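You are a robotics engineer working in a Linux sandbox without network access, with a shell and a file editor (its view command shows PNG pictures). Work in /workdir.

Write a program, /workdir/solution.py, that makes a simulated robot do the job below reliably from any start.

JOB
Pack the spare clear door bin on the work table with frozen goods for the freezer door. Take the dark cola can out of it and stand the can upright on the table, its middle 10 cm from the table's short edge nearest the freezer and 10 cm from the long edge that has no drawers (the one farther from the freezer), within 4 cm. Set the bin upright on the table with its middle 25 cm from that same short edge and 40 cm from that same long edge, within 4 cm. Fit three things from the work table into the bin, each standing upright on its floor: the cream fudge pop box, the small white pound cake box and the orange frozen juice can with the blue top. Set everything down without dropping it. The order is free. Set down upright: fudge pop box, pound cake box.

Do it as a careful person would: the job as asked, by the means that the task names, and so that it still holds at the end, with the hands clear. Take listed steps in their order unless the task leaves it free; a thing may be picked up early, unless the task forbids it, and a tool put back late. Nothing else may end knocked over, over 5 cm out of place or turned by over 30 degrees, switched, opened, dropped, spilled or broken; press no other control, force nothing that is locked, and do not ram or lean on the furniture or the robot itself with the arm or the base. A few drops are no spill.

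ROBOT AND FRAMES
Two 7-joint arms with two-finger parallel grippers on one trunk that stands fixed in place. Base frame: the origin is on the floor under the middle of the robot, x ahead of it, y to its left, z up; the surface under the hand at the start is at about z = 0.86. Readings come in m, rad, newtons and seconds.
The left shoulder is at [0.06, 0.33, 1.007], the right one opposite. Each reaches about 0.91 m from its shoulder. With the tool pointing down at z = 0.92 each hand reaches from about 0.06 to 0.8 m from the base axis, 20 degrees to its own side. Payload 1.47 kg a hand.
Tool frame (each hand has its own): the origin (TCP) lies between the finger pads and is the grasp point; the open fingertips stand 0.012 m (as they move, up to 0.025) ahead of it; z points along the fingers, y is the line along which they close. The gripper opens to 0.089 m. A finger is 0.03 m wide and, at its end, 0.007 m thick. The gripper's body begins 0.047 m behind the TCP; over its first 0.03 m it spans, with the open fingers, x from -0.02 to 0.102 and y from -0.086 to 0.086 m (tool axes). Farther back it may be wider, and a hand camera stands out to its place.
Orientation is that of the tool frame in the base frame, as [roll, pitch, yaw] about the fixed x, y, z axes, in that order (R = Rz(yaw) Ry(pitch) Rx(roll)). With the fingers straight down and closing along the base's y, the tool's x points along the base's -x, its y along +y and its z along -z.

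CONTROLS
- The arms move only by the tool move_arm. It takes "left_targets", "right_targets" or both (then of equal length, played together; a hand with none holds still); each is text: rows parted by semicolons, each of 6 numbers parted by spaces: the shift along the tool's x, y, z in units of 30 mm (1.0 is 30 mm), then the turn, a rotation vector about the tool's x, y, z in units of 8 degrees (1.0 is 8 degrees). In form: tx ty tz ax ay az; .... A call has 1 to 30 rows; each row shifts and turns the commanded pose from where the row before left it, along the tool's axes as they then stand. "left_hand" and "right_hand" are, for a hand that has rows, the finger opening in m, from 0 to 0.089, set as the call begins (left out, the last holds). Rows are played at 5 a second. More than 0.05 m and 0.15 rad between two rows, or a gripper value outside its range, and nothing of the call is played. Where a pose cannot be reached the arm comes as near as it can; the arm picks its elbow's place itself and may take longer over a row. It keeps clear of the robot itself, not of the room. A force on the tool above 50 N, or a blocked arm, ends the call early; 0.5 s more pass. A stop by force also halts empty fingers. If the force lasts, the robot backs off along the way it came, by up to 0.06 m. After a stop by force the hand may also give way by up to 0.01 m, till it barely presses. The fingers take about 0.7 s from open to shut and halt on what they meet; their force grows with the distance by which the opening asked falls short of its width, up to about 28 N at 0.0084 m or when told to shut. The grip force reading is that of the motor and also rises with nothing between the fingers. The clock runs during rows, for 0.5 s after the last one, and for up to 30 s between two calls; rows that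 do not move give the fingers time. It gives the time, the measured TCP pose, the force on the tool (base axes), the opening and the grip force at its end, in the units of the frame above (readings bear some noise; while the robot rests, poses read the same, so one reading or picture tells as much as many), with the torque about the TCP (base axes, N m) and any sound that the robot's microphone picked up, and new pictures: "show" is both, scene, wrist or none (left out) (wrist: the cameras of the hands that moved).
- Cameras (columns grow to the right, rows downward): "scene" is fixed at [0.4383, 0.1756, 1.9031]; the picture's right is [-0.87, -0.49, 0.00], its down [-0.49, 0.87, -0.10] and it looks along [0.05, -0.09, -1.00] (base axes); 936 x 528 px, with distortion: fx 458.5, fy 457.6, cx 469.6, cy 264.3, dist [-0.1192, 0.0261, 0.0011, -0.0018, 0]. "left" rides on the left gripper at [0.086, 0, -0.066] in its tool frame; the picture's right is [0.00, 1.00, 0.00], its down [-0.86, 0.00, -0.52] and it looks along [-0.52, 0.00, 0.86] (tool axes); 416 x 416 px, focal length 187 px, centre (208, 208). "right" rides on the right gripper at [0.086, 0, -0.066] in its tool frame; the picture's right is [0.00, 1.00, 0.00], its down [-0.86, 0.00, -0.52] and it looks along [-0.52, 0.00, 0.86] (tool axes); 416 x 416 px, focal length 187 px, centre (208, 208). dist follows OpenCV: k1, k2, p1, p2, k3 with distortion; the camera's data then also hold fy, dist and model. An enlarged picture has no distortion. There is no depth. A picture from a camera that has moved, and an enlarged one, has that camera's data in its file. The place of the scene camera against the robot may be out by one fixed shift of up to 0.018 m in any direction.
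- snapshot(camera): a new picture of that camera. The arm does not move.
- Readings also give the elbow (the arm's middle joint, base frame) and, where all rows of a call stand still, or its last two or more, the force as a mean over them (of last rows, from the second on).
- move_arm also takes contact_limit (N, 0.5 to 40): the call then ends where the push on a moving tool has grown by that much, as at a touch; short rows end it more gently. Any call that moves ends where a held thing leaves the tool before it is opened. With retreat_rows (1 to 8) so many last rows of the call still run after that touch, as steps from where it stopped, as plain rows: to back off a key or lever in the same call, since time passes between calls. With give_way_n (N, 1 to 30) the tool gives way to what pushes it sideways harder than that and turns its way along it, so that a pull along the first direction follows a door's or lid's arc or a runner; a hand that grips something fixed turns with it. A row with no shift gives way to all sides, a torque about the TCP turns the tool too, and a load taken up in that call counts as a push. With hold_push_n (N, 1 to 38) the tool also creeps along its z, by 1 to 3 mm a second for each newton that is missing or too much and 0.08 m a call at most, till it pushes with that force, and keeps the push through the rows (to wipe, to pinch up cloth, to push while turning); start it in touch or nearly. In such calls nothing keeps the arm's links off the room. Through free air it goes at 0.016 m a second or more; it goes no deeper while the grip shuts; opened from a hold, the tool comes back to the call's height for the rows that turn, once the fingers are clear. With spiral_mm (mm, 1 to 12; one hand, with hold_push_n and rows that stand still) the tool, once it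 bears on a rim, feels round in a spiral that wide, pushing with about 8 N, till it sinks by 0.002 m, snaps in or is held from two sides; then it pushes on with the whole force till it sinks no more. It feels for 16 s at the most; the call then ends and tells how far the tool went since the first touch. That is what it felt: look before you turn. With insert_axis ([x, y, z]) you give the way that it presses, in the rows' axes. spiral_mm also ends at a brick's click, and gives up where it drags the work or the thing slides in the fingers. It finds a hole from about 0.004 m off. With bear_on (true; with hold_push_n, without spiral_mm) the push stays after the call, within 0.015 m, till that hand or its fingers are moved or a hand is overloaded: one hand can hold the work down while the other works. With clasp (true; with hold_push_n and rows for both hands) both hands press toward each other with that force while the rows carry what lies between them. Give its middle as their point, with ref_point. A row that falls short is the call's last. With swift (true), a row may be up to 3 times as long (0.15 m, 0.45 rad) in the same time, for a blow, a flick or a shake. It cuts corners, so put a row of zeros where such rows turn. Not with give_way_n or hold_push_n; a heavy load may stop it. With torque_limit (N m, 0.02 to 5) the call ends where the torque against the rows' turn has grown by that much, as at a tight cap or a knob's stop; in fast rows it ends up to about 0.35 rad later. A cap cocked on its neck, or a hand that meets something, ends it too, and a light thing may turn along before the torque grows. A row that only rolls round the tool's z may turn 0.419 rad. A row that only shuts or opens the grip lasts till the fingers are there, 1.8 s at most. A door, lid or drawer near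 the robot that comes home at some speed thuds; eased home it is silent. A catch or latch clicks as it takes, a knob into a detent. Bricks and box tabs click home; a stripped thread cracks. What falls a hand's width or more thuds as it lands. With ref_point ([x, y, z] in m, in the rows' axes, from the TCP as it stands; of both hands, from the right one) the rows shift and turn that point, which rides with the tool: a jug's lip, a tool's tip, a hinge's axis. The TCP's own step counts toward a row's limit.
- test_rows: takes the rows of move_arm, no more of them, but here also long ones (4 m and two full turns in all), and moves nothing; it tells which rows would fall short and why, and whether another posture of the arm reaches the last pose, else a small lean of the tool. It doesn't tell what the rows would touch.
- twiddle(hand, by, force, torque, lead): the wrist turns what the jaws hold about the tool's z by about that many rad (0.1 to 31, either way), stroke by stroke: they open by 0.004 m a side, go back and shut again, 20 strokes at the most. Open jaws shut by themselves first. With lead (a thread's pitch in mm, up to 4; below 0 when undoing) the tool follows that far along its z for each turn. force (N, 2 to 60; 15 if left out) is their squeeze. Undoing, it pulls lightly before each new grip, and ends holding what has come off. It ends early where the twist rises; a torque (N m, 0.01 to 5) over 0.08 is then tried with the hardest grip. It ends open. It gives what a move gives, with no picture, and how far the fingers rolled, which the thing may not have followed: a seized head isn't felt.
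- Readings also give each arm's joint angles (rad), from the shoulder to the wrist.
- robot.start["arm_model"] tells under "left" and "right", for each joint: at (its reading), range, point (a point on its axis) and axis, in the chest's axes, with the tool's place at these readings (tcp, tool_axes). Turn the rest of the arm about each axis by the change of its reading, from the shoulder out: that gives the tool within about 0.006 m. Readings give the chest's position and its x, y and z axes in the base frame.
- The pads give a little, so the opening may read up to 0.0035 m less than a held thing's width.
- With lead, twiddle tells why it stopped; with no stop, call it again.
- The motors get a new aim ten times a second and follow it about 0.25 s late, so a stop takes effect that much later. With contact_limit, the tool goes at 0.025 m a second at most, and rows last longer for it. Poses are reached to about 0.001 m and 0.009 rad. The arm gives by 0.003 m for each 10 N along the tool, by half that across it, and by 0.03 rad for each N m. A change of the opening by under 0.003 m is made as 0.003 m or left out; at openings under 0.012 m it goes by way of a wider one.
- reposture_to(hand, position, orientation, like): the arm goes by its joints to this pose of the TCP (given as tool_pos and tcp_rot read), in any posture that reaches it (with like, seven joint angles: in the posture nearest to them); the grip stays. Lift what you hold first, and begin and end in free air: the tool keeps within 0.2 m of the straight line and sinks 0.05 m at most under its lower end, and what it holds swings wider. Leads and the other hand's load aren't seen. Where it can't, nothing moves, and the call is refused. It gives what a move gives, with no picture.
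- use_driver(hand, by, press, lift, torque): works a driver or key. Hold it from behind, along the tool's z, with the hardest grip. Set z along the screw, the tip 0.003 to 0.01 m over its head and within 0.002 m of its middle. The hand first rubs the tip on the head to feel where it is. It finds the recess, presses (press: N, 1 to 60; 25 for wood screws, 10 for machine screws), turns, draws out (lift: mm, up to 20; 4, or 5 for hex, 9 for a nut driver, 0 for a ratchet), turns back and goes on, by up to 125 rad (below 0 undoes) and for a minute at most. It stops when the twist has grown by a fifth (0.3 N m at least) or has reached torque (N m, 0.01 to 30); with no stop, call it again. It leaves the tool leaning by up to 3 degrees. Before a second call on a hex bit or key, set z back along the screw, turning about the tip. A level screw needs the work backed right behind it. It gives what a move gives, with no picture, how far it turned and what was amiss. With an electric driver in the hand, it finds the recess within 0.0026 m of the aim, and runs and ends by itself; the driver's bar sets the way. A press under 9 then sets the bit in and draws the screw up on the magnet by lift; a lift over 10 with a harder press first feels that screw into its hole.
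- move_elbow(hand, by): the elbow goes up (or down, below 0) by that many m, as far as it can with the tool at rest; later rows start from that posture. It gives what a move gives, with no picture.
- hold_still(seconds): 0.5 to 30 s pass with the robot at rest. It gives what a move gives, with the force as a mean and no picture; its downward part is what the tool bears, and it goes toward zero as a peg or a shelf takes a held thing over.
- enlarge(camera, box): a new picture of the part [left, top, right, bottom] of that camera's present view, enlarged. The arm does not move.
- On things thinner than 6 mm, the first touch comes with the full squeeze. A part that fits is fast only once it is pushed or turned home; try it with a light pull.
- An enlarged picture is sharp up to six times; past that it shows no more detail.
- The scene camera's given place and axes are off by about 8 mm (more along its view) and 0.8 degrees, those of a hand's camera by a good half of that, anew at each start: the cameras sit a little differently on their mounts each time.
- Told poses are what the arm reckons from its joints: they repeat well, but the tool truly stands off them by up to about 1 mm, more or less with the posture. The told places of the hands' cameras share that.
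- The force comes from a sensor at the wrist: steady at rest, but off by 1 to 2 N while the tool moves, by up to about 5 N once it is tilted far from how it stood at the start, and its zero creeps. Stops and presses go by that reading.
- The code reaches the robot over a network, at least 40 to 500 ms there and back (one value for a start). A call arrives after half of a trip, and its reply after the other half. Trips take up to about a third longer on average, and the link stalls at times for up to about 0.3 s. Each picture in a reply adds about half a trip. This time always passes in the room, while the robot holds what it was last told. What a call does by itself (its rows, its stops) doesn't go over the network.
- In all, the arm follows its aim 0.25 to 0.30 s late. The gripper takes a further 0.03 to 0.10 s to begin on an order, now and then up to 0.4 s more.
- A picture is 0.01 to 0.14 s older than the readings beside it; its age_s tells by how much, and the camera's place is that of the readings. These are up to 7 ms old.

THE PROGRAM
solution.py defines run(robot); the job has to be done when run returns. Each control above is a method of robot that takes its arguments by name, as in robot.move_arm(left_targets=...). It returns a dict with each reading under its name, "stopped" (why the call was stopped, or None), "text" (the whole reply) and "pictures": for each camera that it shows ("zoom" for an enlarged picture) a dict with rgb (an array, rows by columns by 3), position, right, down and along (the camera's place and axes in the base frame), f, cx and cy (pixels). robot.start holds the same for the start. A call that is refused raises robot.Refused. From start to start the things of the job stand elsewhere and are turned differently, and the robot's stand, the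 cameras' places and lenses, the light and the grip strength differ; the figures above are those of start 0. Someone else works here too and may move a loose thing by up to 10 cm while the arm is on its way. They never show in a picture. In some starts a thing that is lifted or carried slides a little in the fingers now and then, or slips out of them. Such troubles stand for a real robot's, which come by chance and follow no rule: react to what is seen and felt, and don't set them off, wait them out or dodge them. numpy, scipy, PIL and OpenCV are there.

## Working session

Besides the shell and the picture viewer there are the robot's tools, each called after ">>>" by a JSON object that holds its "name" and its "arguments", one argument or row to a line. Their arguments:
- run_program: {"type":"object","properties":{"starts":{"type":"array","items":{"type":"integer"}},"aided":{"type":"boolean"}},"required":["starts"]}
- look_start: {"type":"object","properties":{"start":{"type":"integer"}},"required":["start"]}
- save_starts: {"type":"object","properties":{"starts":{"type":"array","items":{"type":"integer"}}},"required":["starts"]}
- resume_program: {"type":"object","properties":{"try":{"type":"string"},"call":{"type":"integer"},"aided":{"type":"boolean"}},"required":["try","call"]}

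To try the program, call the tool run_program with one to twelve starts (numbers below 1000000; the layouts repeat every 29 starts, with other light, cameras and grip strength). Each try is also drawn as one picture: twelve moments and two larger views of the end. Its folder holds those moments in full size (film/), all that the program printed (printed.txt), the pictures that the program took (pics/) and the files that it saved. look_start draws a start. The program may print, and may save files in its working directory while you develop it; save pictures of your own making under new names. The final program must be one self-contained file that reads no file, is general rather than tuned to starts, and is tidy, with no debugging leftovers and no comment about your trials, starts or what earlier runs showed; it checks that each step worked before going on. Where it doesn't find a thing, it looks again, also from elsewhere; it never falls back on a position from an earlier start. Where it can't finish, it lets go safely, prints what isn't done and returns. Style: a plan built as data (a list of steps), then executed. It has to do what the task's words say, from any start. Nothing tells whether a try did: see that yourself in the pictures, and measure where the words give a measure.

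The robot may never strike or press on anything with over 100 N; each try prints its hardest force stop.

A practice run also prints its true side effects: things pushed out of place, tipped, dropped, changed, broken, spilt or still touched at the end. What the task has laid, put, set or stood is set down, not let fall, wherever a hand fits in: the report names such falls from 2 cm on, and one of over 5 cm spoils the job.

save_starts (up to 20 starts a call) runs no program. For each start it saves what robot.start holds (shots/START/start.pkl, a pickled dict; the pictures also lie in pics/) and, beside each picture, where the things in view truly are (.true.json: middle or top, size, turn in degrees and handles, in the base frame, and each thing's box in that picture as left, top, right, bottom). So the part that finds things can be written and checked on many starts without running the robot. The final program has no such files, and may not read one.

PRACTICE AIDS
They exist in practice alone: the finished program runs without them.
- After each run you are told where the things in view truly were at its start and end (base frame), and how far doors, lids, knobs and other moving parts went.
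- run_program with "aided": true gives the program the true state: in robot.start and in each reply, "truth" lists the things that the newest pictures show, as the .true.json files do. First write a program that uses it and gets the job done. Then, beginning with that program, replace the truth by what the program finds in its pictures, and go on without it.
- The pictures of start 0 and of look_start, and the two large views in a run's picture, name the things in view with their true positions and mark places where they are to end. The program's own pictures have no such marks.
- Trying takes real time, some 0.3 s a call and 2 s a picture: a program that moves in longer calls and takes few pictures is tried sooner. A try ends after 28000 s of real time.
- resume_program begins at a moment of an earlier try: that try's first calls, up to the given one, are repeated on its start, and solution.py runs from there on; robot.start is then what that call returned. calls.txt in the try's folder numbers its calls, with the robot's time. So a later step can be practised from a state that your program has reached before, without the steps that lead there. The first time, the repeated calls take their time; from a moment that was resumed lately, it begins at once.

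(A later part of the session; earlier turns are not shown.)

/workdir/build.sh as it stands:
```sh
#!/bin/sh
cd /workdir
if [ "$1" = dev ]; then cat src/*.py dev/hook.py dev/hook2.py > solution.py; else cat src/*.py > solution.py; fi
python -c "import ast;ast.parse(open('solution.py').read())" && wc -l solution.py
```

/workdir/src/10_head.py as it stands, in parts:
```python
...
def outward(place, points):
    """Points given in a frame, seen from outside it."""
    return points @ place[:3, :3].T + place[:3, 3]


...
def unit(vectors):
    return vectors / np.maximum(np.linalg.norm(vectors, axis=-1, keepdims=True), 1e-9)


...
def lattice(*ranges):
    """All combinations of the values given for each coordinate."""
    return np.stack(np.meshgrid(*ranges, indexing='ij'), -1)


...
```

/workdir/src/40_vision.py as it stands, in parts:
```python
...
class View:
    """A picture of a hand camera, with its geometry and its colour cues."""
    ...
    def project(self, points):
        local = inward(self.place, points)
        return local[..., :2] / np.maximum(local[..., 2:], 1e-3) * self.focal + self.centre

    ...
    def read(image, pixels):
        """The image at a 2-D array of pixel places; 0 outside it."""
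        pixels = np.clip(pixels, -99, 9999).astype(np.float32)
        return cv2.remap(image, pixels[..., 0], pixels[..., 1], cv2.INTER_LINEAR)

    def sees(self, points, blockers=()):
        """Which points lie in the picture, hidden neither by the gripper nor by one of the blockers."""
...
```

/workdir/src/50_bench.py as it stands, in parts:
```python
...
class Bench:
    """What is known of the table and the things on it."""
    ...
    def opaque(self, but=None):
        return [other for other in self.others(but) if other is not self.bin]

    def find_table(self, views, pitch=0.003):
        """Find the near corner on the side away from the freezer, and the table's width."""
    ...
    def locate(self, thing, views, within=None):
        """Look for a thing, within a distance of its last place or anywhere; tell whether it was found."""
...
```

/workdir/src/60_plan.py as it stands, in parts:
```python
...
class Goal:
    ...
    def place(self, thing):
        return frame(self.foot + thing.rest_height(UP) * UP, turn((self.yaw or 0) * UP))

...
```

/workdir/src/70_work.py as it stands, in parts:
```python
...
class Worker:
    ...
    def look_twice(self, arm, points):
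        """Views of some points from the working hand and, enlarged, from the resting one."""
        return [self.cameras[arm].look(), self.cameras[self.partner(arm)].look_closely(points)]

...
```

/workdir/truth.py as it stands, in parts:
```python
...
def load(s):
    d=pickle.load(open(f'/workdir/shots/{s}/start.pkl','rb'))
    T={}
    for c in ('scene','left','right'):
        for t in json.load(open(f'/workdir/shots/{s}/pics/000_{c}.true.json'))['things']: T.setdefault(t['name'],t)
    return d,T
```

```bash
cd /workdir && cat src/45_eye.py src/50_bench.py src/60_plan.py
```

```text
class Camera:
    """The camera on one hand."""

    def __init__(self, arm):
        self.arm, self.mount, self.wide = arm, np.zeros(6), None

    def look(self):
        arm = self.arm
        picture = arm.robot.snapshot(camera=arm.side)['pictures'][arm.side]
        self.wide = View(picture, arm.tool, arm.opening, self.mount)
        return self.wide

    def look_closely(self, points):
        """An enlarged view of the part of the picture that holds the points."""
        arm, size = self.arm, self.wide.rgb.shape[0]
        pixels = self.wide.project(outward(self.wide.tool, inward(arm.tool, points)))
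        side = np.clip(np.ptp(pixels, axis=0).max() + 16, size / 5, size)
        corner = np.clip((pixels.min(0) + pixels.max(0) - side) / 2, 0, size - side)
        reply = arm.robot.enlarge(camera=arm.side, box=[int(v) for v in (*corner, *(corner + side))])
        return View(reply['pictures']['zoom'], arm.tool, arm.opening, self.mount)


# --------------------------------------------------------------------- bench

FREEZER_HEIGHT = 2.0


class Relief:
    """A height map of the table and what stands on it, to tell how much room a move leaves."""
    PITCH = 0.002
    MARGINS = (0.002, 0.004, 0.008, 0.014, 0.022)
    CORNER = np.array(SEARCH_AREA)[:, 0]

    def __init__(self, ground, solids):
        heights = np.zeros_like(ground)
        for solid in sorted(solids, key=lambda points: points[:, 2].max()):
            cells = ((solid[:, :2] - self.CORNER) / self.PITCH)[:, ::-1]
            cv2.fillConvexPoly(heights, cv2.convexHull(cells.round().astype(np.int32)), solid[:, 2].max())
        heights, self.grown = np.maximum(heights, ground), []
        for margin in self.MARGINS:
            disc = cv2.getStructuringElement(cv2.MORPH_ELLIPSE, (2 * round(margin / self.PITCH) + 1,) * 2)
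            self.grown.append(cv2.dilate(heights, disc) + margin)

    def room(self, points):
        """The widest of the margins that all points keep."""
        points = points.reshape(-1, 3)
        cells = ((points[:, :2] - self.CORNER) / self.PITCH).round().astype(int)
        cells = np.ravel_multi_index(cells.T, self.grown[0].shape, mode='clip')
        for margin, heights in zip(self.MARGINS[::-1], self.grown[::-1]):
            close = points[:, 2] <= heights.take(cells)
            if not close.any():
                return margin
            points, cells = points[close], cells[close]
        return 0.0

    def room_along(self, waypoints, points):
        """The room left by points that ride with the tool."""
        poses = trace(waypoints, 0.015, 0.1)
        return self.room(points @ tool_axes(poses).transpose(0, 2, 1) + poses[:, None, :3])


class Bench:
    """What is known of the table and the things on it."""

    def __init__(self):
        self.things = make_things()
        self.bin = self.things['bin']
        self.corner = self.width = self.ground = None

    def others(self, thing):
        return [other for other in self.things.values() if other is not thing and other.place is not None]

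    def opaque(self, but=None):
        return [other for other in self.others(but) if other is not self.bin]

    def find_table(self, views, pitch=0.003):
        """Find the near corner on the side away from the freezer, and the table's width."""
        best = 0
        for yaw in np.linspace(-0.12, 0.12, 17):
            axes = turn(yaw * UP)
            grid = level_grid(SEARCH_AREA, TABLE_Z, pitch)
            wood = level_map(views, 'bare', grid @ axes.T)
            onward, leftward = (ndimage.gaussian_filter1d(wood.mean(axis), 1.5, order=1) for axis in (1, 0))
            sharpness = onward.max() + leftward.max() - leftward.min()
            if sharpness > best:
                best, self.corner = sharpness, frame(axes @ grid[onward.argmax(), leftward.argmax()], axes)
                self.width = (leftward.argmin() - leftward.argmax()) * pitch

    def inland(self, points):
        """How far points lie inside the table's edges."""
        x, y, _ = np.moveaxis(inward(self.corner, points), -1, 0)
        return np.minimum(x, np.minimum(y, self.width - y))

    def in_bin(self, position):
        return self.bin.place is not None and self.bin.offset(*inward(self.bin.place, position)[:2]) < 0

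    def settled(self, thing, place):
        """A place, brought to rest on the table or on the bin's floor."""
        level = TABLE_Z + Bin.FLOOR * (thing is not self.bin and self.in_bin(place[:3, 3]))
        return frame([*place[:2, 3], level + thing.rest_height(place[2, :3])], place[:3, :3])

    def locate(self, thing, views, within=None):
        """Look for a thing, within a distance of its last place or anywhere; tell whether it was found."""
        solids = self.opaque(thing)

        def vacant(points):
            free = self.inland(points) > 0
            for other in solids if thing is not self.bin else ():
                free &= other.distance(inward(other.place, points + 0.03 * UP)) > 0.015
            return free

        area = SEARCH_AREA if within is None else thing.place[:2, 3:] + [-within, within]
        candidates = guesses(thing, views, area, vacant)
        top = max([score for score, _ in candidates], default=1)
        places = [place for score, place in candidates if score > 0.45 * top]
        best, found = thing.least_support, None
        for place in places if thing.place is None else [thing.place] + places:
            place, support, count = fit(thing, views, self.settled(thing, place), blockers=solids)
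            merit = support * count / (count + 8)
            if merit > best:
                best, found = merit + 0.02, place
        if found is not None:
            thing.move_to(found)
        return found is not None

    def refit(self, thing, views):
        """Check that a thing is where it is thought to be, and sharpen its place."""
        place, support, count = fit(thing, views, self.settled(thing, thing.place), blockers=self.opaque(thing))
        confirmed = support * count / (count + 8) > thing.least_support
        if confirmed:
            thing.place = place
        return confirmed

    def tell_top(self, thing, views):
        """Make the frame of a lying carton point to its top, which bears print while its bottom is plain."""
        if isinstance(thing, Carton) and not thing.upright:
            top, bottom = (print_on_end(thing, views, end, self.opaque(thing)) for end in (1, -1))
            if top < bottom:
                thing.place = turned(thing.place, PI * UP)

    def gaps(self, thing, place):
        """For each other thing, how far it is from this one at a given place."""
        points = outward(place, thing.skin)
        return {other: other.distance(inward(other.place, points)).min() for other in self.others(thing)}

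    def relief(self, without=None, also=()):
        return Relief(self.ground, [solid for thing in self.others(without) for solid in thing.solids()] + list(also))

    def map_clutter(self, views, pitch=0.008):
        """Chart the heights of everything else, by carving away the space that the views see through."""
        ballots = []
        for view in views:
            mask = view.open_view.copy()
            for thing in self.others(None):
                view.paint(mask, outward(thing.place, thing.corners), 0, margin=3)
            empty = ndimage.grey_opening(ndimage.grey_closing(view.cues['empty'], 3), 13)
            pixels = lattice(*map(np.arange, mask.shape))[..., ::-1]
            on_table = self.inland(view.on_level(pixels, TABLE_Z)) > 0.01
            ballots.append(np.dstack([mask * on_table * (1 - empty), mask * empty]))
        ground = level_grid(SEARCH_AREA, TABLE_Z, pitch)
        heights, solid = np.full(ground.shape[:2], TABLE_Z, np.float32), False
        gaps = 9 * (self.inland(ground) < 0.01)
        for z in np.arange(0.005, 0.3, 0.015):
            votes = sum(view.read(ballot, view.project(ground + z * UP)) for view, ballot in zip(views, ballots))
            ayes, noes = np.moveaxis(votes, -1, 0)
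            solid = np.where(ayes + noes > 0.9, ayes > 3 * noes, solid)
            gaps += ~solid
            heights[solid & (gaps < 4)] = TABLE_Z + z + 0.015
        heights = cv2.morphologyEx(heights, cv2.MORPH_OPEN, np.ones((3, 3)))
        x, y, _ = np.moveaxis(inward(self.corner, ground), -1, 0)
        heights[(x < -0.02) & (y > self.width + 0.02)] = FREEZER_HEIGHT
        self.ground = ndimage.zoom(heights, pitch / Relief.PITCH, order=0)


# ------------------------------------------------------------------ planning

HEIGHTS = np.array([0.03, 0.06, 0.1, 0.13, 0.16, 0.2, 0.26])
DETOURS = lattice(np.arange(0.3, 0.71, 0.1), np.arange(-0.3, 0.51, 0.16)).reshape(-1, 2)


@dataclass
class Goal:
    """Where a thing is to rest: the point under it, its yaw if that matters, and which way up.

    It comes down off to one side by lead, and moves across at lead_height, so
    that it meets no rim on its way into a tight place.
    """
    foot: np.ndarray
    yaw: float = None
    up: np.ndarray = field(default_factory=UP.copy)
    lead: np.ndarray = field(default_factory=lambda: np.zeros(3))
    lead_height: float = 0.015
    most_tilt: float = 1.0

    def place(self, thing):
        return frame(self.foot + thing.rest_height(UP) * UP, turn((self.yaw or 0) * UP))

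    def landings(self, thing, held):
        """The hand poses that put the thing here; held is the thing's frame in the tool's."""
        up = held[:3, :3] @ self.up
        poses = np.array([[0, 0, 0, 0, np.arctan2(-up[0], -up[2])]])
        yaws = ALL_YAWS
        if self.yaw is not None:
            yaws = self.yaw - heading(tool_axes(poses[0]) @ held[:3, 0]) + np.arange(0, 6.28, thing.symmetry)
        poses = poses + np.outer(yaws, [0, 0, 0, 1, 0])
        poses[:, :3] = self.foot + thing.rest_height(self.up) * UP - tool_axes(poses) @ held[:3, 3]
        return poses

    def descent(self, landing, height):
        """The waypoints from a height down to a little above the landing."""
        aside = landing + np.r_[self.lead, 0, 0]
        return [raised(aside, height), raised(aside, self.lead_height),
                raised(landing, self.lead_height), raised(landing, 0.015)]


@dataclass(eq=False)
class Hold:
    """A way to hold a thing, and what it costs."""
    arm: Arm
    grip: np.ndarray
    hover: np.ndarray
    width: float
    held: np.ndarray
    cost: float = 0.0
    room: float = None

    @property
    def opening(self):
        return min(self.width + 0.036, OPEN)


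@dataclass
class Transfer:
    """A hold, the goal that it serves, the hand's pose there and the waypoints to above that."""
    hold: Hold
    goal: Goal
    landing: np.ndarray
    way: list


def find_route(arm, start, end, points, relief):
    """The shortest waypoints from one hand pose to another that keep points of the tool clear, or None."""
    def level(pose, z):
        return np.r_[pose[:2], max(z, pose[2]), pose[3:]]

    def length(way):
        return np.linalg.norm(np.diff(way, axis=0)[:, :3] * [1, 1, 1.3], axis=1).sum() + 0.02 * len(way)

    ways = [[start, end]]
    for z in min(start[2], end[2]) + HEIGHTS:
        up, over = level(start, z), level(end, z)
        ways += [[start, up, end], [start, over, end], [start, up, over, end]]
        for place in DETOURS:
            via = np.r_[place, z, (start[3:] + end[3:]) / 2]
            ways += [[start, via, end], [start, up, via, over, end]]
    ways.sort(key=length)
    at_ends = max(0.002, min(relief.room_along([pose], points) for pose in (start, end)))
    for wanted in sorted({at_ends, min(at_ends, 0.008)}, reverse=True):
        for way in ways:
            if all(relief.room_along(way, some) >= wanted for some in (points[::7], points)) and arm.reaches(way):
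                return way[1:]
    return None


def clear_above(arm, pose, points, relief):
    """The lowest pose above a given one that has the best room within the arm's reach, or None."""
    poses = np.array([raised(pose, height) for height in np.arange(0, 0.18, 0.0085)])
    rooms = np.array([relief.room_along([pose], points) for pose in poses])
    rooms *= np.cumprod(arm.postures(poses)[1] > 0)
    return poses[rooms.argmax()] if rooms.max() >= 0.008 else None


def find_holds(thing, up, arms):
    """The holds within reach from which a thing can be put down with a given direction up."""
    grips = list(thing.grips(up))
    if not grips:
        return []
    top, holds = outward(thing.place, thing.corners)[:, 2].max(), []
    for arm in arms:
        poses = arm.unwound(np.array([pose for pose, _, _ in grips]))
        hovers = np.array([backed(pose, 0.06 * abs(pose[4])) for pose in poses])
        hovers[:, 2] = top + 0.05
        slacks = np.minimum(arm.postures(poses)[1], arm.postures(hovers)[1])
        holds += [Hold(arm, pose, hover, width, np.linalg.inv(tool_frame(pose)) @ thing.place,
                       cost + arm.strain(pose) + 0.8 * max(0.3 - slack, 0))
                  for pose, hover, slack, (_, width, cost) in zip(poses, hovers, slacks, grips) if slack > 0.03]
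    return holds


def within_reach(options, batch=300):
    """Those of the options (cost, hold, goal, landing) that land within reach, also from a little above."""
    for first in range(0, len(options), batch):
        some = options[first:first + batch]
        landings = np.array([option[3] for option in some])
        slacks = {arm: np.minimum(arm.postures(landings)[1], arm.postures(raised(landings, 0.08))[1])
                  for arm in {option[1].arm for option in some}}
        yield from (option for k, option in enumerate(some) if slacks[option[1].arm][k] > 0.03)


def find_transfer(thing, holds, goals, reliefs, patience=10):
    """The cheapest way found to bring a thing to one of the goals, or None.

    reliefs tells for each arm what it has to keep clear of, the thing itself left out.
    """
    options = [(hold.cost + hold.arm.strain(landing) + 0.05 * abs(landing[3] - hold.grip[3]) + 0.02 * rank,
                hold, goal, landing)
               for hold, (rank, goal) in product(holds, enumerate(goals))
               for landing in hold.arm.unwound(goal.landings(thing, hold.held)) if abs(landing[4]) <= goal.most_tilt]
    best, least = None, np.inf
    for cost, hold, goal, landing in within_reach(sorted(options, key=lambda option: option[0])):
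        arm, relief = hold.arm, reliefs[hold.arm]
        if cost + 0.1 >= least or patience == 0:
            break
        if hold.room is None:
            hold.room = relief.room_along([hold.hover, hold.grip], gripper_points(hold.opening))
        descent = goal.descent(landing, 0.1) + [landing]
        room = hold.room and relief.room_along(descent, gripper_points(hold.width + RELEASE))
        if not room or (cost := cost + 0.0011 / hold.room + 0.0011 / room) >= least:
            continue
        points = np.vstack([gripper_points(hold.width), outward(hold.held, thing.skin)])
        start, end = (clear_above(arm, pose, points, relief) for pose in (hold.grip, goal.descent(landing, 0)[0]))
        way = start is not None and end is not None and find_route(arm, start, end, points, relief)
        if way:
            best, least = Transfer(hold, goal, landing, [start] + way), cost
        else:
            patience -= 1
    return best
```

```bash
cd /workdir && cat src/70_work.py src/80_job.py; cat dev/hook.py dev/hook2.py dev/load.py
```

```text
# ------------------------------------------------------------------- working

SURVEY = {'left': np.array([(0.48, 0.22, 1.22, 1.5 * PI, -0.25), (0.58, 0.30, 1.22, PI, -0.6),
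                            (0.36, 0.33, 1.22, PI, -0.45), (0.46, 0.42, 1.22, 0.5 * PI, -0.25)]),
          'right': np.array([(0.42, -0.06, 1.20, 0.5 * PI, -0.2), (0.55, -0.10, 1.24, PI, -0.6),
                             (0.36, -0.12, 1.22, PI, -0.45), (0.44, -0.22, 1.22, 1.5 * PI, -0.25)])}
# Out of the other arm's way, with the camera on the middle of the table.
REST = {'left': np.array([0.44, 0.52, 1.22, 1.5 * PI, 0.25]), 'right': np.array([0.44, -0.32, 1.22, 0.5 * PI, 0.25])}
IN_FINGERS = np.array([0.008, 0.0005, 0.008, 0.005, 0.08, 0.005])


class NoWay(Setback):
    """No hand can move a thing as it now lies."""


class Worker:
    """Moves things about the table with either hand, checking each move by sight and touch."""

    def __init__(self, robot):
        self.arms = [Arm(robot, side) for side in REST]
        self.cameras = {arm: Camera(arm) for arm in self.arms}
        self.bench = Bench()
        self.reserved = []

    def partner(self, arm):
        return self.arms[1 - self.arms.index(arm)]

    def relief(self, arm, without=None):
        """What an arm has to keep clear of, with the other one at rest."""
        partner = self.partner(arm)
        return self.bench.relief(without, [solid + UP for solid in partner.outline(REST[partner.side])])

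    # ---- moving with empty hands

    def get_ready(self):
        """Bring both arms, high over the table, into the elbow-up posture."""
        for arm in self.arms:
            arm.raise_elbow()
            start = arm.aim[:3, 3]
            ends = np.linspace(start, [max(start[0], 0.38), start[1], 1.2], 7)[1:]
            arm.play([frame(end, arm.aim[:3, :3]) for end in ends], OPEN)
            arm.swing_to(np.array([0.4, arm.outside * 0.33, 1.22, PI, 0]))

    def travel(self, arm, pose, opening=OPEN):
        way = find_route(arm, arm.pose, arm.unwound(pose), gripper_points(OPEN), self.relief(arm))
        if way is None:
            raise Setback(f'{arm.side} arm: no clear way')
        arm.go(*way, opening=opening)

    def rest(self, arm):
        if np.abs(arm.pose - REST[arm.side]).max() > 0.02:
            self.travel(arm, REST[arm.side])

    def withdraw(self, arm):
        """Draw the opened fingers up, out from among the things, and open them wide."""
        tops = [outward(thing.place, thing.corners)[:, 2].max() for thing in self.bench.others(None)]
        pose = arm.pose
        for lean in (0, 0.3, 0.7):
            end = backed(pose, lean * 0.1)
            end[2] = max(pose[2], max(tops) + 0.05)
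            if arm.reaches([pose, end]):
                break
        arm.glide([end], step=0.02)
        arm.set_fingers(OPEN)

    # ---- seeing

    def survey(self):
        """Views from all over the table, for each hand's camera."""
        views = {arm: [] for arm in self.arms}
        for arm in self.arms:
            if self.bench.ground is not None:
                self.rest(self.partner(arm))
                self.travel(arm, SURVEY[arm.side][0])
            for pose in (*SURVEY[arm.side], REST[arm.side]):
                arm.go(pose)
                views[arm].append(self.cameras[arm].look())
        return views

    def take_stock(self):
        """Look the table over and find everything; the first time, also calibrate the cameras."""
        views = self.survey()
        if self.bench.corner is None:
            for arm, mount in calibrate(views).items():
                self.cameras[arm].mount = mount
        views = sum(views.values(), [])
        self.bench.find_table(views)
        for thing in self.bench.things.values():
            if self.bench.locate(thing, views):
                self.bench.tell_top(thing, views)
            else:
                thing.place = None
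        self.bench.map_clutter(views)

    def find_again(self, thing, views):
        """Find a thing near its last place; if it is not there, or has fallen over, take stock."""
        up = thing.place[2, :3]
        if not self.bench.locate(thing, views, within=0.14) or thing.place[2, :3] @ up < 0.9:
            self.take_stock()
            raise Setback(f'the {thing.name} was not as expected')

    def look_twice(self, arm, points):
        """Views of some points from the working hand and, enlarged, from the resting one."""
        return [self.cameras[arm].look(), self.cameras[self.partner(arm)].look_closely(points)]

    def check_bin(self, arm, views):
        bin_ = self.bench.bin
        if not self.bench.refit(bin_, views):
            return self.bench.locate(bin_, [views[0], self.cameras[self.partner(arm)].look()], within=0.14)
        return True

    def look_at_load(self, thing, hold, into_bin):
        """See how the thing now sits in the fingers and, if it is bound for the bin, where that stands."""
        arm, bin_ = hold.arm, self.bench.bin
        tool, blockers = arm.tool, self.bench.opaque(thing)
        points = [outward(tool @ hold.held, thing.corners)] + [outward(bin_.place, bin_.corners)] * into_bin
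        views, best = self.look_twice(arm, np.vstack(points)), 0
        for swing, sag in product((0, 0.15, -0.15, 0.35, -0.35, 0.6, -0.6), (0, 0.012)):
            start = frame(-sag * UP) @ tool @ frame(axes=turn([0, swing, 0])) @ hold.held
            place, support, _ = fit(thing, views, start, IN_FINGERS, tool[:3, :3], blockers)
            if support > best + 0.02:
                best, thing.place = support, place
            if best > 1.35 * thing.least_support:
                break
        hold.held = np.linalg.inv(tool) @ thing.place
        if into_bin and not self.check_bin(arm, views):
            raise Setback(f'the {bin_.name} was not as expected')

    # ---- choosing

    def free_spots(self, thing):
        """Places on the table where a thing can wait, handy to the arm that is nearer to the bin."""
        bin_at, now_at = self.bench.bin.place[:3, 3], thing.place[:3, 3]
        shoulder = min((arm.shoulder for arm in self.arms), key=lambda at: np.linalg.norm(at - bin_at))
        relief, radius = self.bench.relief(thing, self.reserved), np.linalg.norm(thing.half)
        spots = level_grid(SEARCH_AREA, TABLE_Z, 0.03).reshape(-1, 3)
        spots = spots[self.bench.inland(spots) > radius]
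        awkward = np.maximum(abs(np.linalg.norm((spots - shoulder)[:, :2], axis=1) - 0.4) - 0.07, 0)
        spots = spots[(np.linalg.norm(spots - now_at, axis=1) + 4 * awkward).argsort()]
        disc = np.vstack([ring(share * radius, 0.025) for share in (0.3, 0.6, 1)])
        return list(islice((spot for spot in spots if relief.room(spot + disc) >= 0.022), 0, 60, 4))

    def choose(self, thing, goals, hold=None):
        """A transfer to one of the goals or else to a free spot, with the hold given or a new one."""
        arms = [hold.arm] if hold else self.arms
        reliefs = {arm: self.relief(arm, thing) for arm in arms}
        for up in (UP, thing.resting_side):
            holds = [hold] if hold else find_holds(thing, up, arms)
            waits = ([Goal(spot, up=up)] for spot in self.free_spots(thing))
            for options in chain([goals] if up is UP else [], waits):
                transfer = find_transfer(thing, holds, options, reliefs)
                if transfer:
                    return transfer
        raise NoWay(f'no way was found to move the {thing.name}')

    # ---- handling

    def bring(self, thing, goals):
        """Move a thing to a goal, or else to a free spot from which that is easier.

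        goals() gives the goals as things then stand, and may give none.
        """
        hold = self.approach(thing, goals)
        try:
            self.take(thing, hold)
            self.deliver(thing, hold, goals)
        finally:
            self.let_go(thing, hold)

    def approach(self, thing, goals):
        """Bring a hand over the thing and see it from there; return the hold that it is to take."""
        for _ in range(4):
            hold, planned = self.choose(thing, goals()).hold, thing.place
            arm = hold.arm
            self.rest(self.partner(arm))
            self.travel(arm, hold.hover, hold.opening)
            self.find_again(thing, [self.cameras[arm].look()])
            if np.abs(outward(thing.place, thing.corners) - outward(planned, thing.corners)).max() < 0.007:
                grip = arm.unwound(hand_pose(thing.place @ np.linalg.inv(hold.held)))
                return replace(hold, grip=grip, hover=hold.hover + grip - hold.grip, room=1.0)
        raise Setback(f'the {thing.name} does not stay in place')

    def take(self, thing, hold):
        arm = hold.arm
        arm.go(hold.hover)
        if arm.feel_to(hold.grip, 5):
            raise Setback(f'the hand met something on its way to the {thing.name}')
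        arm.squeeze(hold.width, thing.soft)
        if not arm.holds(hold.width, thing.soft):
            raise Setback(f'the fingers missed the {thing.name}')

    def deliver(self, thing, hold, goals, tries=6):
        """Carry the held thing over a goal, look, and lower it until it stands."""
        arm, seen = hold.arm, False
        for attempt in range(tries):
            wanted = goals() if attempt < tries - 2 else []
            hold.grip = arm.pose
            transfer = self.choose(thing, wanted, hold)
            into_bin = self.bench.in_bin(transfer.goal.foot) and thing is not self.bench.bin
            if seen and np.abs((transfer.way[-1] - arm.pose) * [1, 1, 0.3, 0.1, 0.1]).max() < 0.012:
                if self.lower(thing, transfer):
                    return
            else:
                arm.go(transfer.way[0], step=0.015)
                arm.go(*transfer.way[1:], step=0.025)
            if not arm.holds(hold.width, thing.soft):
                raise Setback(f'the {thing.name} slipped out of the fingers')
            self.look_at_load(thing, hold, into_bin)
            seen = True
        raise Setback(f'the {thing.name} could not be set down')

    def lower(self, thing, transfer):
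        """Feel the way down until the thing stands; if something is in the way, go back up."""
        arm, landing = transfer.hold.arm, transfer.landing
        above, *descent = transfer.goal.descent(landing, max(arm.pose[2], transfer.way[-1][2]) - landing[2])
        arm.go(above, step=0.015)
        free = not any(arm.feel_to(waypoint, 3) for waypoint in descent)
        if free and arm.feel_to(raised(landing, -0.012), 2, step=0.002):
            return True
        if arm.holds(transfer.hold.width, thing.soft):
            arm.go(raised(arm.pose, above[2] - arm.pose[2]), step=0.02)
        return False

    def let_go(self, thing, hold):
        """Open the hand, with the thing borne by what is under it; withdraw and see how things stand."""
        arm, bench = hold.arm, self.bench
        place = arm.tool @ hold.held
        gripping = arm.holds(hold.width, thing.soft)
        height = outward(place, thing.corners)[:, 2].min() - TABLE_Z
        if gripping and height > 0.02:
            arm.feel_to(raised(arm.pose, -height - 0.01), 2)
        if gripping or height > 0.02:
            thing.place = bench.settled(thing, levelled(arm.tool @ hold.held, thing.side_up(place)))
        arm.set_fingers(max(arm.opening, hold.width + RELEASE + 0.01 * (thing is bench.bin)))
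        self.withdraw(arm)
        views = self.look_twice(arm, np.vstack([outward(one.place, one.corners) for one in (thing, bench.bin)]))
        if not (gripping and bench.refit(thing, views)):
            self.find_again(thing, [views[0], self.cameras[self.partner(arm)].look()])
        if thing is not bench.bin and bench.in_bin(thing.place[:3, 3]):
            for other in bench.others(thing):
                if bench.in_bin(other.place[:3, 3]):
                    bench.refit(other, views)


# ----------------------------------------------------------------------- job

@dataclass
class OnTable:
    """Stand a thing at given distances from the table's near short edge and from its drawerless long edge."""
    key: str
    distances: tuple
    gap = 0.008

    def goals(self, bench):
        thing, yaw = bench.things[self.key], None
        if thing.symmetry:
            yaw = heading(bench.corner[:3, 0]) + PI * (thing.place[:3, 0] @ bench.corner[:3, 0] < 0)
        return [Goal(outward(bench.corner, np.array([*self.distances, 0])), yaw)]

    def done(self, bench, slack):
        thing = bench.things[self.key]
        return thing.upright and np.linalg.norm((thing.place[:3, 3] - self.goals(bench)[0].foot)[:2]) < 0.02


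@dataclass
class InBin:
    """Stand a thing on the bin's floor, its long side along the bin.

    spot and play are given toward the bin's front and along it.
    """
    key: str
    spot: tuple
    play: tuple
    lead: float
    lead_height: float = 0.015
    shifts: tuple = (0,)
    gap = 0.0

    def goals(self, bench):
        place = bench.bin.place
        yaw = heading(place[:3, 1]) if bench.things[self.key].symmetry else None
        return [Goal(outward(place, np.array([self.spot[0], self.spot[1] + shift, Bin.FLOOR])), yaw,
                     lead=self.lead * place[:3, 0], lead_height=self.lead_height, most_tilt=0.45)
                for shift in self.shifts]

    def done(self, bench, slack):
        thing = bench.things[self.key]
        off = np.abs(inward(bench.bin.place, thing.place[:3, 3])[:2] - self.spot)
        return thing.upright and bench.in_bin(thing.place[:3, 3]) and (slack or (off < self.play).all())


# The can and the cake go along the back wall, with room for a finger between them; the long box fills the front.
PLAN = [OnTable('cola', (0.10, 0.10)),
        OnTable('bin', (0.25, 0.40)),
        InBin('juice', spot=(-0.0315, 0.058), play=(0.004, 0.008), lead=0.016),
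        InBin('cake', spot=(-0.034, -0.054), play=(0.007, 0.008), lead=0.012),
        InBin('fudge', spot=(0.030, 0.004), play=(0.03, 0.04), lead=0.005, lead_height=0.085,
              shifts=(0, 0.004, -0.004, 0.008, -0.008))]


def steps_left(bench):
    def done(step, slack):
        return all(thing.place is not None for thing in (bench.things[step.key], bench.bin)) and step.done(bench, slack)
    return [step for step in PLAN if not done(step, done(PLAN[-1], True))]


def carry_out(step, worker):
    """Make one move toward a step: clear its goal, or move its thing, or else make room beside that."""
    bench = worker.bench
    thing = bench.things[step.key]
    if thing.place is None or bench.bin.place is None:
        worker.take_stock()
        return
    worker.reserved = [outward(each.goals(bench)[0].place(other), other.corners) for each in PLAN
                       for other in [bench.things[each.key]] if other.place is not None]
    for other, gap in bench.gaps(thing, step.goals(bench)[0].place(thing)).items():
        if gap < step.gap and other is not bench.bin:
            worker.bring(other, list)
            return
    try:
        worker.bring(thing, lambda: step.goals(bench))
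    except NoWay:
        gaps = {other: gap for other, gap in bench.gaps(thing, thing.place).items()
                if gap < 0.08 and not bench.in_bin(other.place[:3, 3])}
        if not gaps:
            raise
        worker.bring(min(gaps, key=gaps.get), list)


def run(robot):
    worker = Worker(robot)
    worker.get_ready()
    worker.take_stock()
    for _ in range(14):
        left = steps_left(worker.bench)
        if not left:
            break
        try:
            carry_out(left[0], worker)
        except Setback as setback:
            print(setback)
    for arm in worker.arms:
        worker.rest(arm)


# ---- development hooks
import pickle, traceback, time as _time
np.set_printoptions(suppress=True, linewidth=200, precision=1)
_N={'juice':'frozen juice can','cola':'drink can','fudge':'fudge pop box','cake':'pound cake box','bin':'door bin'}
_L=[]; _T={}; _S={'n':0,'t':0,'w':None}; _V=[]
def _log(*a):
    open('log.txt','a').write('%3d %5.1f '%(_S['n'],_S['t'])+' '.join(str(x) for x in a)+'\n')
def _err(thing,place=None):
    place=thing.place if place is None else place
    key=[k for k,t in _S['w'].bench.things.items() if t is thing][0]
    if _N[key] not in _T or place is None: return '-'
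    t=_T[_N[key]]; p=outward(place,np.array([0.002,0,0.048])) if key=='bin' else place[:3,3]
    dy=0
    if key=='bin': dy=wrap(heading(place[:3,0])+PI/2-np.radians(t['yaw']))
    elif key in('fudge','cake') and not t['tilt']: dy=wrap(heading(place[:3,0])-np.radians(t['yaw']),PI)
    return 'err %s tilt %.0f/%s'%(np.r_[(p-t['centre'])*1000,np.degrees(dy)],np.degrees(np.arccos(min(1,place[2,2]))),t['tilt'])
class _Proxy:
    def __init__(s,r):
        s._r=r; s.start=r.start; s.Refused=r.Refused
        for t in r.start.get('truth',[]): _T[t['name']]=t
    def __getattr__(s,n):
        f=getattr(s._r,n)
        def g(**k):
            r=f(**k); _S['n']+=1; _S['t']=r.get('t',_S['t'])
            for t in r.get('truth',[]) or []:
                o=_T.get(t['name'])
                if o and 'centre' in t and np.abs(np.subtract(o['centre'],t['centre'])[:2]).max()>0.004 and t.get('foot_top_z',[0])[0]<0.865: _log('   TRUTH',t['name'],o['centre'],o['yaw'],'->',t['centre'],t['yaw'],'tilt',t['tilt'])
                _T[t['name']]=t
            snd=[l for l in r.get('text','').split('\n') if 'sound' in l.lower() or 'hear' in l.lower()]
            if (r.get('stopped') and 'as much as was asked' not in r['stopped']) or snd: _log('   STOP',n,(r.get('stopped') or '')[:90],snd)
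            return r
        return g
def _wrap(cls,name,after=None,before=None):
    f=getattr(cls,name)
    def g(self,*a,**k):
        if before: before(self,*a,**k)
        t0=_time.process_time()
        try: r=f(self,*a,**k)
        except Setback as e:
            if not getattr(e,'seen',0): _log('SETBACK in',name,e); e.seen=1
            raise
        _S['dt']=_time.process_time()-t0
        if after: after(self,r,*a,**k)
        return r
    setattr(cls,name,g)
_fit=fit
def fit(*a,**k):
    r=_fit(*a,**k); _S.setdefault('fits',[]).append('%.2f/%d'%r[1:]); return r
def _fits():
    f=_S.pop('fits',[]); return ' '.join(sorted(f,reverse=True)[:4])
def _keep(tag,th,views,**k):
    _V.append(dict(n=_S['n'],tag=tag,name=th.name,views=[v.raw for v in views],truth=dict(_T),places={k:t.place for k,t in _S['w'].bench.things.items()},**k))
_vi=View.__init__
def _vinit(self,picture,tool,opening,mount,*a,**k):
    _vi(self,picture,tool,opening,mount,*a,**k); self.raw=[picture,tool,opening,mount]
_sm=View.set_mount
def _setm(self,m):
    _sm(self,m)
    if hasattr(self,'raw'): self.raw[3]=m
View.__init__=_vinit; View.set_mount=_setm
_run=run
def run(robot):
    _wi=Worker.__init__
    def wi(self,r): _wi(self,r); _S['w']=self
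    Worker.__init__=wi
    try: _run(_Proxy(robot))
    except Exception: _log(traceback.format_exc()); print(traceback.format_exc()[-600:])
    finally: pickle.dump(_V,open('views.pkl','wb'))
_wrap(Bench,'locate',lambda s,r,th,v,**k:_log('locate',th.name,r,_err(th),_fits(),'%.1fs'%_S['dt']),lambda s,th,v,**k:_keep('locate',th,v,kw=k))
_wrap(Bench,'refit',lambda s,r,th,v:_log('refit',th.name,r,_err(th),_fits()),lambda s,th,v:_keep('refit',th,v))
_wrap(Bench,'tell_top',lambda s,r,th,v:isinstance(th,Carton) and not th.upright and _log('top',th.name,th.place[:3,2],print_on_end(th,v,1,s.opaque(th)),print_on_end(th,v,-1,s.opaque(th))))
_wrap(Worker,'choose',lambda s,r,th,g,hold=None:_log('plan' if hold else 'PLAN',th.name,r.hold.arm.side,np.round(r.hold.grip,3).tolist(),'w',r.hold.width,'to',np.round(r.landing,3).tolist(),'GOAL' if any(r.goal is x for x in g) else 'spot','%.1fs'%_S['dt']))
_lt=Worker.look_twice
def _lt2(s,*a): _S['v']=_lt(s,*a); return _S['v']
Worker.look_twice=_lt2
def _load(s,r,th,hold,into):
    _keep('load',th,_S['v'],held=_S['held'],tool=hold.arm.tool)
    _log('load',th.name,'slid',(hold.held-_S['held'])[:3,3]*1000,'%.0f deg'%np.degrees(Rotation.from_matrix(hold.held[:3,:3]@_S['held'][:3,:3].T).as_rotvec()[1]),_err(th),_S.pop('lf',''),_fits(),'w %.4f %.1fN'%(hold.arm.opening,hold.arm.reading('grip_force')))
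_wrap(Worker,'look_at_load',_load,lambda s,th,hold,into:_S.update(held=hold.held))
_wrap(Arm,'feel_to',lambda s,r,p,*a,**k:r and _log('   touch',(s.tool[:3,3]-p[:3])*1000,s.reading('ft_force')))
_wrap(Arm,'squeeze',lambda s,r,w,soft:soft and _log('   squeezed',s.opening,s.reading('grip_force')))
for _n in ('bring','take','deliver','travel','let_go','take_stock'): _wrap(Worker,_n)
import pickle,glob,os,sys,time
exec(''.join(open(f).read() for f in sorted(glob.glob('/workdir/src/*.py'))))
np.set_printoptions(suppress=True,linewidth=170,precision=1)
NAMES={'juice':'frozen juice can','cola':'drink can','fudge':'fudge pop box','cake':'pound cake box','bin':'door bin'}
def survey(f):
    out,T=pickle.load(open(f,'rb'))
    c=f+'.mount'
    by={s:[View(o[1],o[2],o[3],np.zeros(6)) for o in out if o[0]==s] for s in ('left','right')}
    if not os.path.exists(c): pickle.dump(calibrate(by),open(c,'wb'))
    m=pickle.load(open(c,'rb'))
    return [View(o[1],o[2],o[3],m[o[0]]) for o in out],T,m
def err(key,place,t):
    c=np.array(t['centre']); p=place[:3,3].copy()
    if key=='bin': p=outward(place,np.array([0.002,0,0.048]))
    if key=='bin': dy=wrap(heading(place[:3,0])+PI/2-np.radians(t['yaw']))
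    elif key in('fudge','cake') and not t['tilt']: dy=wrap(heading(place[:3,0])-np.radians(t['yaw']),PI)
    else: dy=0
    return np.r_[(p-c)*1000,np.degrees(dy)]
def draw(view,things,scale=1):
    im=np.clip(view.rgb-10,0,255).astype(np.uint8)[...,::-1].copy(); im=cv2.resize(im,None,fx=scale,fy=scale,interpolation=cv2.INTER_CUBIC)
    for th,pl in things:
        seg,_=th.edges(view,pl)
        for a,b in ((view.project(outward(pl,seg))+.5)*scale-.5).clip(-3000,3000):
            b=a+(b-a)*.6; cv2.line(im,tuple((a*16).astype(int)),tuple((b*16).astype(int)),(0,200,0),1,cv2.LINE_AA,4)
    return im
```

```bash
cd /workdir && python - <<'E'
import re
p='src/70_work.py'; s=open(p).read()
s=s.replace("""        points = [outward(tool @ hold.held, thing.corners)] + [outward(bin_.place, bin_.corners)] * into_bin
        views, best = self.look_twice(arm, np.vstack(points)), 0
""","""        points = outward(tool @ hold.held, thing.corners)
        if into_bin:
            points = np.vstack([points, outward(bin_.place, bin_.corners)])
        views, best = self.look_twice(arm, points), 0
""")
open(p,'w').write(s)
E
./build.sh dev; ls runs | tail -5
```

```text
1653 solution.py
012_start0
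013_start0
014_start0
015_start4
016_start0
```

>>> {"name": "run_program", "arguments": {
  "starts": [0],
  "aided": true
}}

```text
start 0: the program ran to its end; ended at 251 s after 129 calls; force stops 0; side effects: none; picture: runs/017_start0/film.png
truly, at the start (base frame, m): drink can middle [0.56, 0.031, 0.921], turned 90.0 degrees; work table top [0.9, 0.1, 0.86], turned 90.0 degrees; door bin middle [0.562, 0.031, 0.908], turned 90.0 degrees; fudge pop box middle [0.531, -0.24, 0.922], turned -170.0 degrees; spare door bin top [0.56, 0.031, 0.863], turned 90.0 degrees; pound cake box middle [0.614, 0.316, 0.922], turned 134.0 degrees; frozen juice can middle [0.42, 0.473, 0.915], turned -178.0 degrees
truly, at the end (base frame, m): drink can middle [0.304, -0.201, 0.917], turned 90.0 degrees; work table top [0.9, 0.1, 0.86], turned 90.0 degrees; door bin middle [0.452, 0.1, 0.908], turned 91.0 degrees; fudge pop box middle [0.479, 0.104, 0.926], turned -90.0 degrees; spare door bin top [0.449, 0.1, 0.863], turned 91.0 degrees; pound cake box middle [0.415, 0.045, 0.926], turned 90.0 degrees; frozen juice can middle [0.417, 0.157, 0.919], turned -179.0 degrees
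truly, parts that move: cloth drawer slides from 0 (shut) to 360 (open) mm: -0 at the start, -0 to -0 on the way, -0 at the end
```

```bash
cd /workdir && cut -c1-190 runs/017_start0/log.txt; cat runs/017_start0/printed.txt
```

```text
 26  52.5 locate door bin True err [-1.3 -0.3  0.  -0.3] tilt 0/0 0.45/748 0.18/745 2.1s
 26  52.5 locate frozen juice can True err [ 0.8 -1.2  0.5  0. ] tilt 0/0 0.74/244 1.9s
 26  52.5 locate cola can True err [-0.5 -1.3 -0.5  0. ] tilt 0/0 0.74/418 1.6s
 26  52.5 locate fudge pop box True err [-0.2 -0.6  0.5 -0.3] tilt 0/0 0.81/330 0.52/317 0.50/345 0.29/353 2.1s
 26  52.5 locate pound cake box True err [-0.1 -0.8  0.5  0.4] tilt 0/0 0.86/279 0.62/62 0.33/58 0.28/183 1.9s
 26  52.5 PLAN cola can right [0.56, 0.03, 0.95, 3.142, 0.0] w 0.065 to [0.3, -0.201, 0.947, 3.142, 0.0] GOAL 0.7s
 28  72.8 locate cola can True err [-1.2 -0.4 -0.5  0. ] tilt 0/0 0.82/50 0.82/50 0.21/35 0.15/30 0.2s
 31  80.8 plan cola can right [0.559, 0.031, 0.95, 3.146, -0.0] w 0.065 to [0.3, -0.201, 0.947, 3.142, 0.0] GOAL 0.1s
 35  88.4 load cola can slid [-1.2  0.1 -0.8] -1 deg err [-1.8  0.2  0.7  0. ] tilt 1/0  0.63/73 w 0.0660 27.6N
 35  88.4 plan cola can right [0.3, -0.201, 0.972, 3.142, 0.0] w 0.065 to [0.301, -0.201, 0.946, 3.142, -0.024] GOAL 0.0s
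 40  95.5    touch [ 1.5 -0.3 13. ] [ 0.1 -0.3 -3.2]
 45  99.5 refit cola can True err [-1.2 -0.5  0.5  0. ] tilt 0/0 0.74/104
 45  99.5 PLAN door bin left [0.493, 0.031, 0.944, 1.566, 0.0] w 0.0025 to [0.384, 0.099, 0.944, 1.571, 0.0] GOAL 0.1s
 48 109.4 locate door bin True err [-0.4 -2.   0.   0.1] tilt 0/0 0.43/71 0.32/71 0.29/73 0.28/70 0.7s
 51 116.6 plan door bin left [0.494, 0.029, 0.944, 1.572, -0.0] w 0.0025 to [0.384, 0.099, 0.944, 1.571, 0.0] GOAL 0.0s
 55 119.9 load door bin slid [1.4 0.6 1.7] 2 deg err [-0.4 -0.9 -4.1 -0.1] tilt 1/1  0.42/133 0.38/130 w 0.0037 25.9N
 55 119.9 plan door bin left [0.384, 0.099, 0.969, 1.571, 0.0] w 0.0025 to [0.385, 0.098, 0.946, 1.571, 0.03] GOAL 0.0s
 60 127.2    touch [ 0.2  0.1 11. ] [-0.3  0.7 -1. ]
 65 131.6 refit door bin True err [-1.5 -1.6  0.   0.2] tilt 0/0 0.48/175
 65 131.6 PLAN frozen juice can left [0.421, 0.472, 0.943, 3.142, 0.0] w 0.064 to [0.418, 0.156, 0.946, 3.142, 0.0] GOAL 0.6s
 67 136.1 locate frozen juice can True err [ 2.3 -0.2  0.5  0. ] tilt 0/0 0.87/46 0.79/45 0.27/37 0.10/39 0.3s
 70 144.1 plan frozen juice can left [0.422, 0.473, 0.943, 3.154, -0.0] w 0.064 to [0.418, 0.156, 0.946, 3.142, 0.0] GOAL 0.0s
 74 149.5 refit door bin True err [-0.6 -1.1  0.   0.6] tilt 0/0 0.72/65 0.48/155
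 74 149.5 load frozen juice can slid [-1.7 -0.   0.7] 0 deg err [-0.2 -0.7 -0.5  0. ] tilt 0/0   w 0.0632 27.9N
 74 149.5 plan frozen juice can left [0.434, 0.156, 1.065, 3.142, 0.0] w 0.064 to [0.42, 0.156, 0.947, 3.142, 0.006] GOAL 0.0s
 79 162.2    touch [-0.8  0.6 12.7] [ 0.   0.2 -2.7]
 84 166.2 refit frozen juice can True err [ 0.3 -0.4 -0.5  0. ] tilt 0/0 0.75/92
 84 166.2 refit door bin True err [-0.4 -1.2  0.  -0.6] tilt 0/0 0.54/140
 84 166.2 PLAN pound cake box left [0.614, 0.315, 0.957, 3.917, 0.0] w 0.075 to [0.416, 0.045, 0.96, 3.149, 0.0] GOAL 0.2s
 86 169.2 locate pound cake box True err [ 1.1  0.2  0.5 -0.7] tilt 0/0 0.89/32 0.86/32 0.37/35 0.37/35 0.3s
 94 181.1    squeezed 0.0629 5.5
 94 181.1 plan pound cake box left [0.615, 0.316, 0.957, 3.897, -0.0] w 0.075 to [0.416, 0.045, 0.96, 3.149, 0.0] GOAL 0.1s
 98 187.7 refit door bin True err [ 0.2 -1.6  0.  -0.7] tilt 0/0 0.65/119 0.54/43 0.45/43 0.41/43
 98 187.7 load pound cake box slid [-0.3  0.   2.2] -0 deg err [ 0.3 -0.9 -1.8 -0.5] tilt 0/0   w 0.0626 4.4N
 98 187.7 plan pound cake box left [0.428, 0.045, 1.079, 3.149, 0.0] w 0.075 to [0.417, 0.044, 0.962, 3.147, -0.0] GOAL 0.0s
103 200.7    touch [-0.6 -0.2 10.7] [ 0.   0.  -2.3]
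108 204.7 refit pound cake box True err [ 0.6 -1.  -0.5 -0.8] tilt 0/0 0.88/63
108 204.7 refit door bin True err [-1.1 -1.2  0.  -0.3] tilt 0/0 0.52/111
108 204.7 refit frozen juice can True err [ 0.6 -0.9 -0.5  0. ] tilt 0/0 0.62/79
108 204.7 PLAN fudge pop box right [0.531, -0.241, 0.957, 3.31, 0.0] w 0.05 to [0.479, 0.103, 0.96, 4.724, 0.0] GOAL 0.2s
111 212.5 locate fudge pop box True err [ 0.2 -0.8  0.5 -0.4] tilt 0/0 1.00/26 1.00/26 0.81/21 0.76/17 0.3s
114 220.9 plan fudge pop box right [0.531, -0.241, 0.957, 3.31, -0.0] w 0.05 to [0.479, 0.103, 0.96, 4.724, 0.0] GOAL 0.1s
118 227.0 refit door bin True err [-0.8  0.6  0.  -0.4] tilt 0/0 0.55/53 0.36/67 0.35/61 0.34/69
118 227.0 load fudge pop box slid [ 0.5 -0.1  6.5] -0 deg err [-0.1  0.1 -4.8  0. ] tilt 1/1   w 0.0449 26.3N
118 227.0 plan fudge pop box right [0.484, 0.103, 1.113, 4.724, 0.0] w 0.05 to [0.479, 0.104, 0.966, 4.723, -0.001] GOAL 0.1s
123 241.1    touch [-1.  -1.   8.2] [ 0.3 -0.2 -5. ]
128 244.9 refit fudge pop box True err [ 1.4 -0.4 -0.5  0.2] tilt 0/0 0.61/86
128 244.9 refit door bin True err [-0.9  1.1  0.  -0.4] tilt 0/0 0.74/63
128 244.9 refit frozen juice can True err [ 0.2  0.3 -0.5  0. ] tilt 0/0 0.94/78
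128 244.9 refit pound cake box True err [ 0.3 -0.9 -0.5  0.4] tilt 0/0 0.92/36
```

View /workdir/runs/017_start0/film.png

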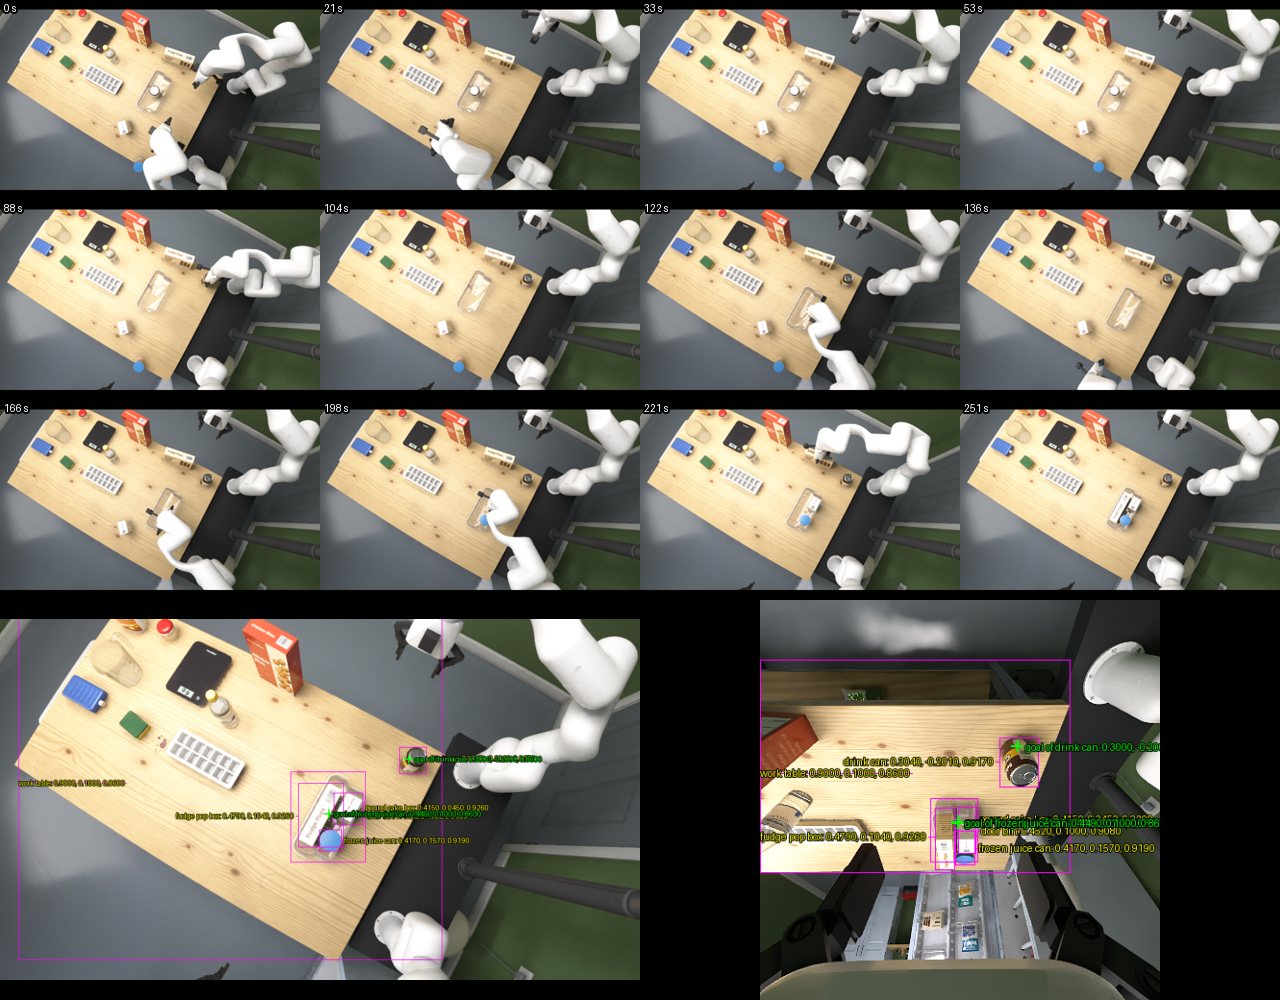

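```bash
cd /workdir && cat > /tmp/top.py <<'E'
exec(open('/workdir/dev/load.py').read())
V=pickle.load(open('runs/015_start4/views.pkl','rb'))
rec=[r for r in V if r['name']=='pound cake box'][0]
views=[View(*v) for v in rec['views']]
b=Bench(); b.find_table(views)
for t in b.things.values(): b.locate(t,views)
c=b.things['cake']; print(c.place[:3,2],c.place[:3,3])
tiles=[]
for end in (1,-1):
    x,y,z=c.half
    face=lattice(np.arange(-x-.005,x+.005,0.0005),np.arange(-y-.005,y+.005,0.0005),[end*z]); face=outward(c.place,face[:,:,0])
    for v in views:
        s=v.position-face.mean((0,1)); f=unit(s)@c.place[:3,2]*end
        if f>0.15:
            f2=lattice(np.arange(0.006-x,x-.006,0.002),np.arange(0.006-y,y-.006,0.002),[end*z]); f2=outward(c.place,f2[:,:,0])
            shade=v.read(np.log(v.rgb.sum(2)),v.project(f2)); ink=np.percentile(ndimage.grey_closing(shade,15)-shade,96)
            print(end,'%.2f d=%.2f'%(f,np.linalg.norm(s)),v.sees(f2.reshape(-1,3),b.opaque(c)).mean().round(2),ink)
            tiles.append(v.read(v.rgb,v.project(face)))
cv2.imwrite('/tmp/top.png',np.hstack(tiles)[...,::-1]-10)
E
python /tmp/top.py
```

```text
Traceback (most recent call last):
  File "/tmp/top.py", line 2, in <module>
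    V=pickle.load(open('runs/015_start4/views.pkl','rb'))
                  ~~~~^^^^^^^^^^^^^^^^^^^^^^^^^^^^^^^^^^
FileNotFoundError: [Errno 2] No such file or directory: 'runs/015_start4/views.pkl'
```

View /tmp/top.png

```text
The path /tmp/top.png does not exist. Please provide a valid path.
```

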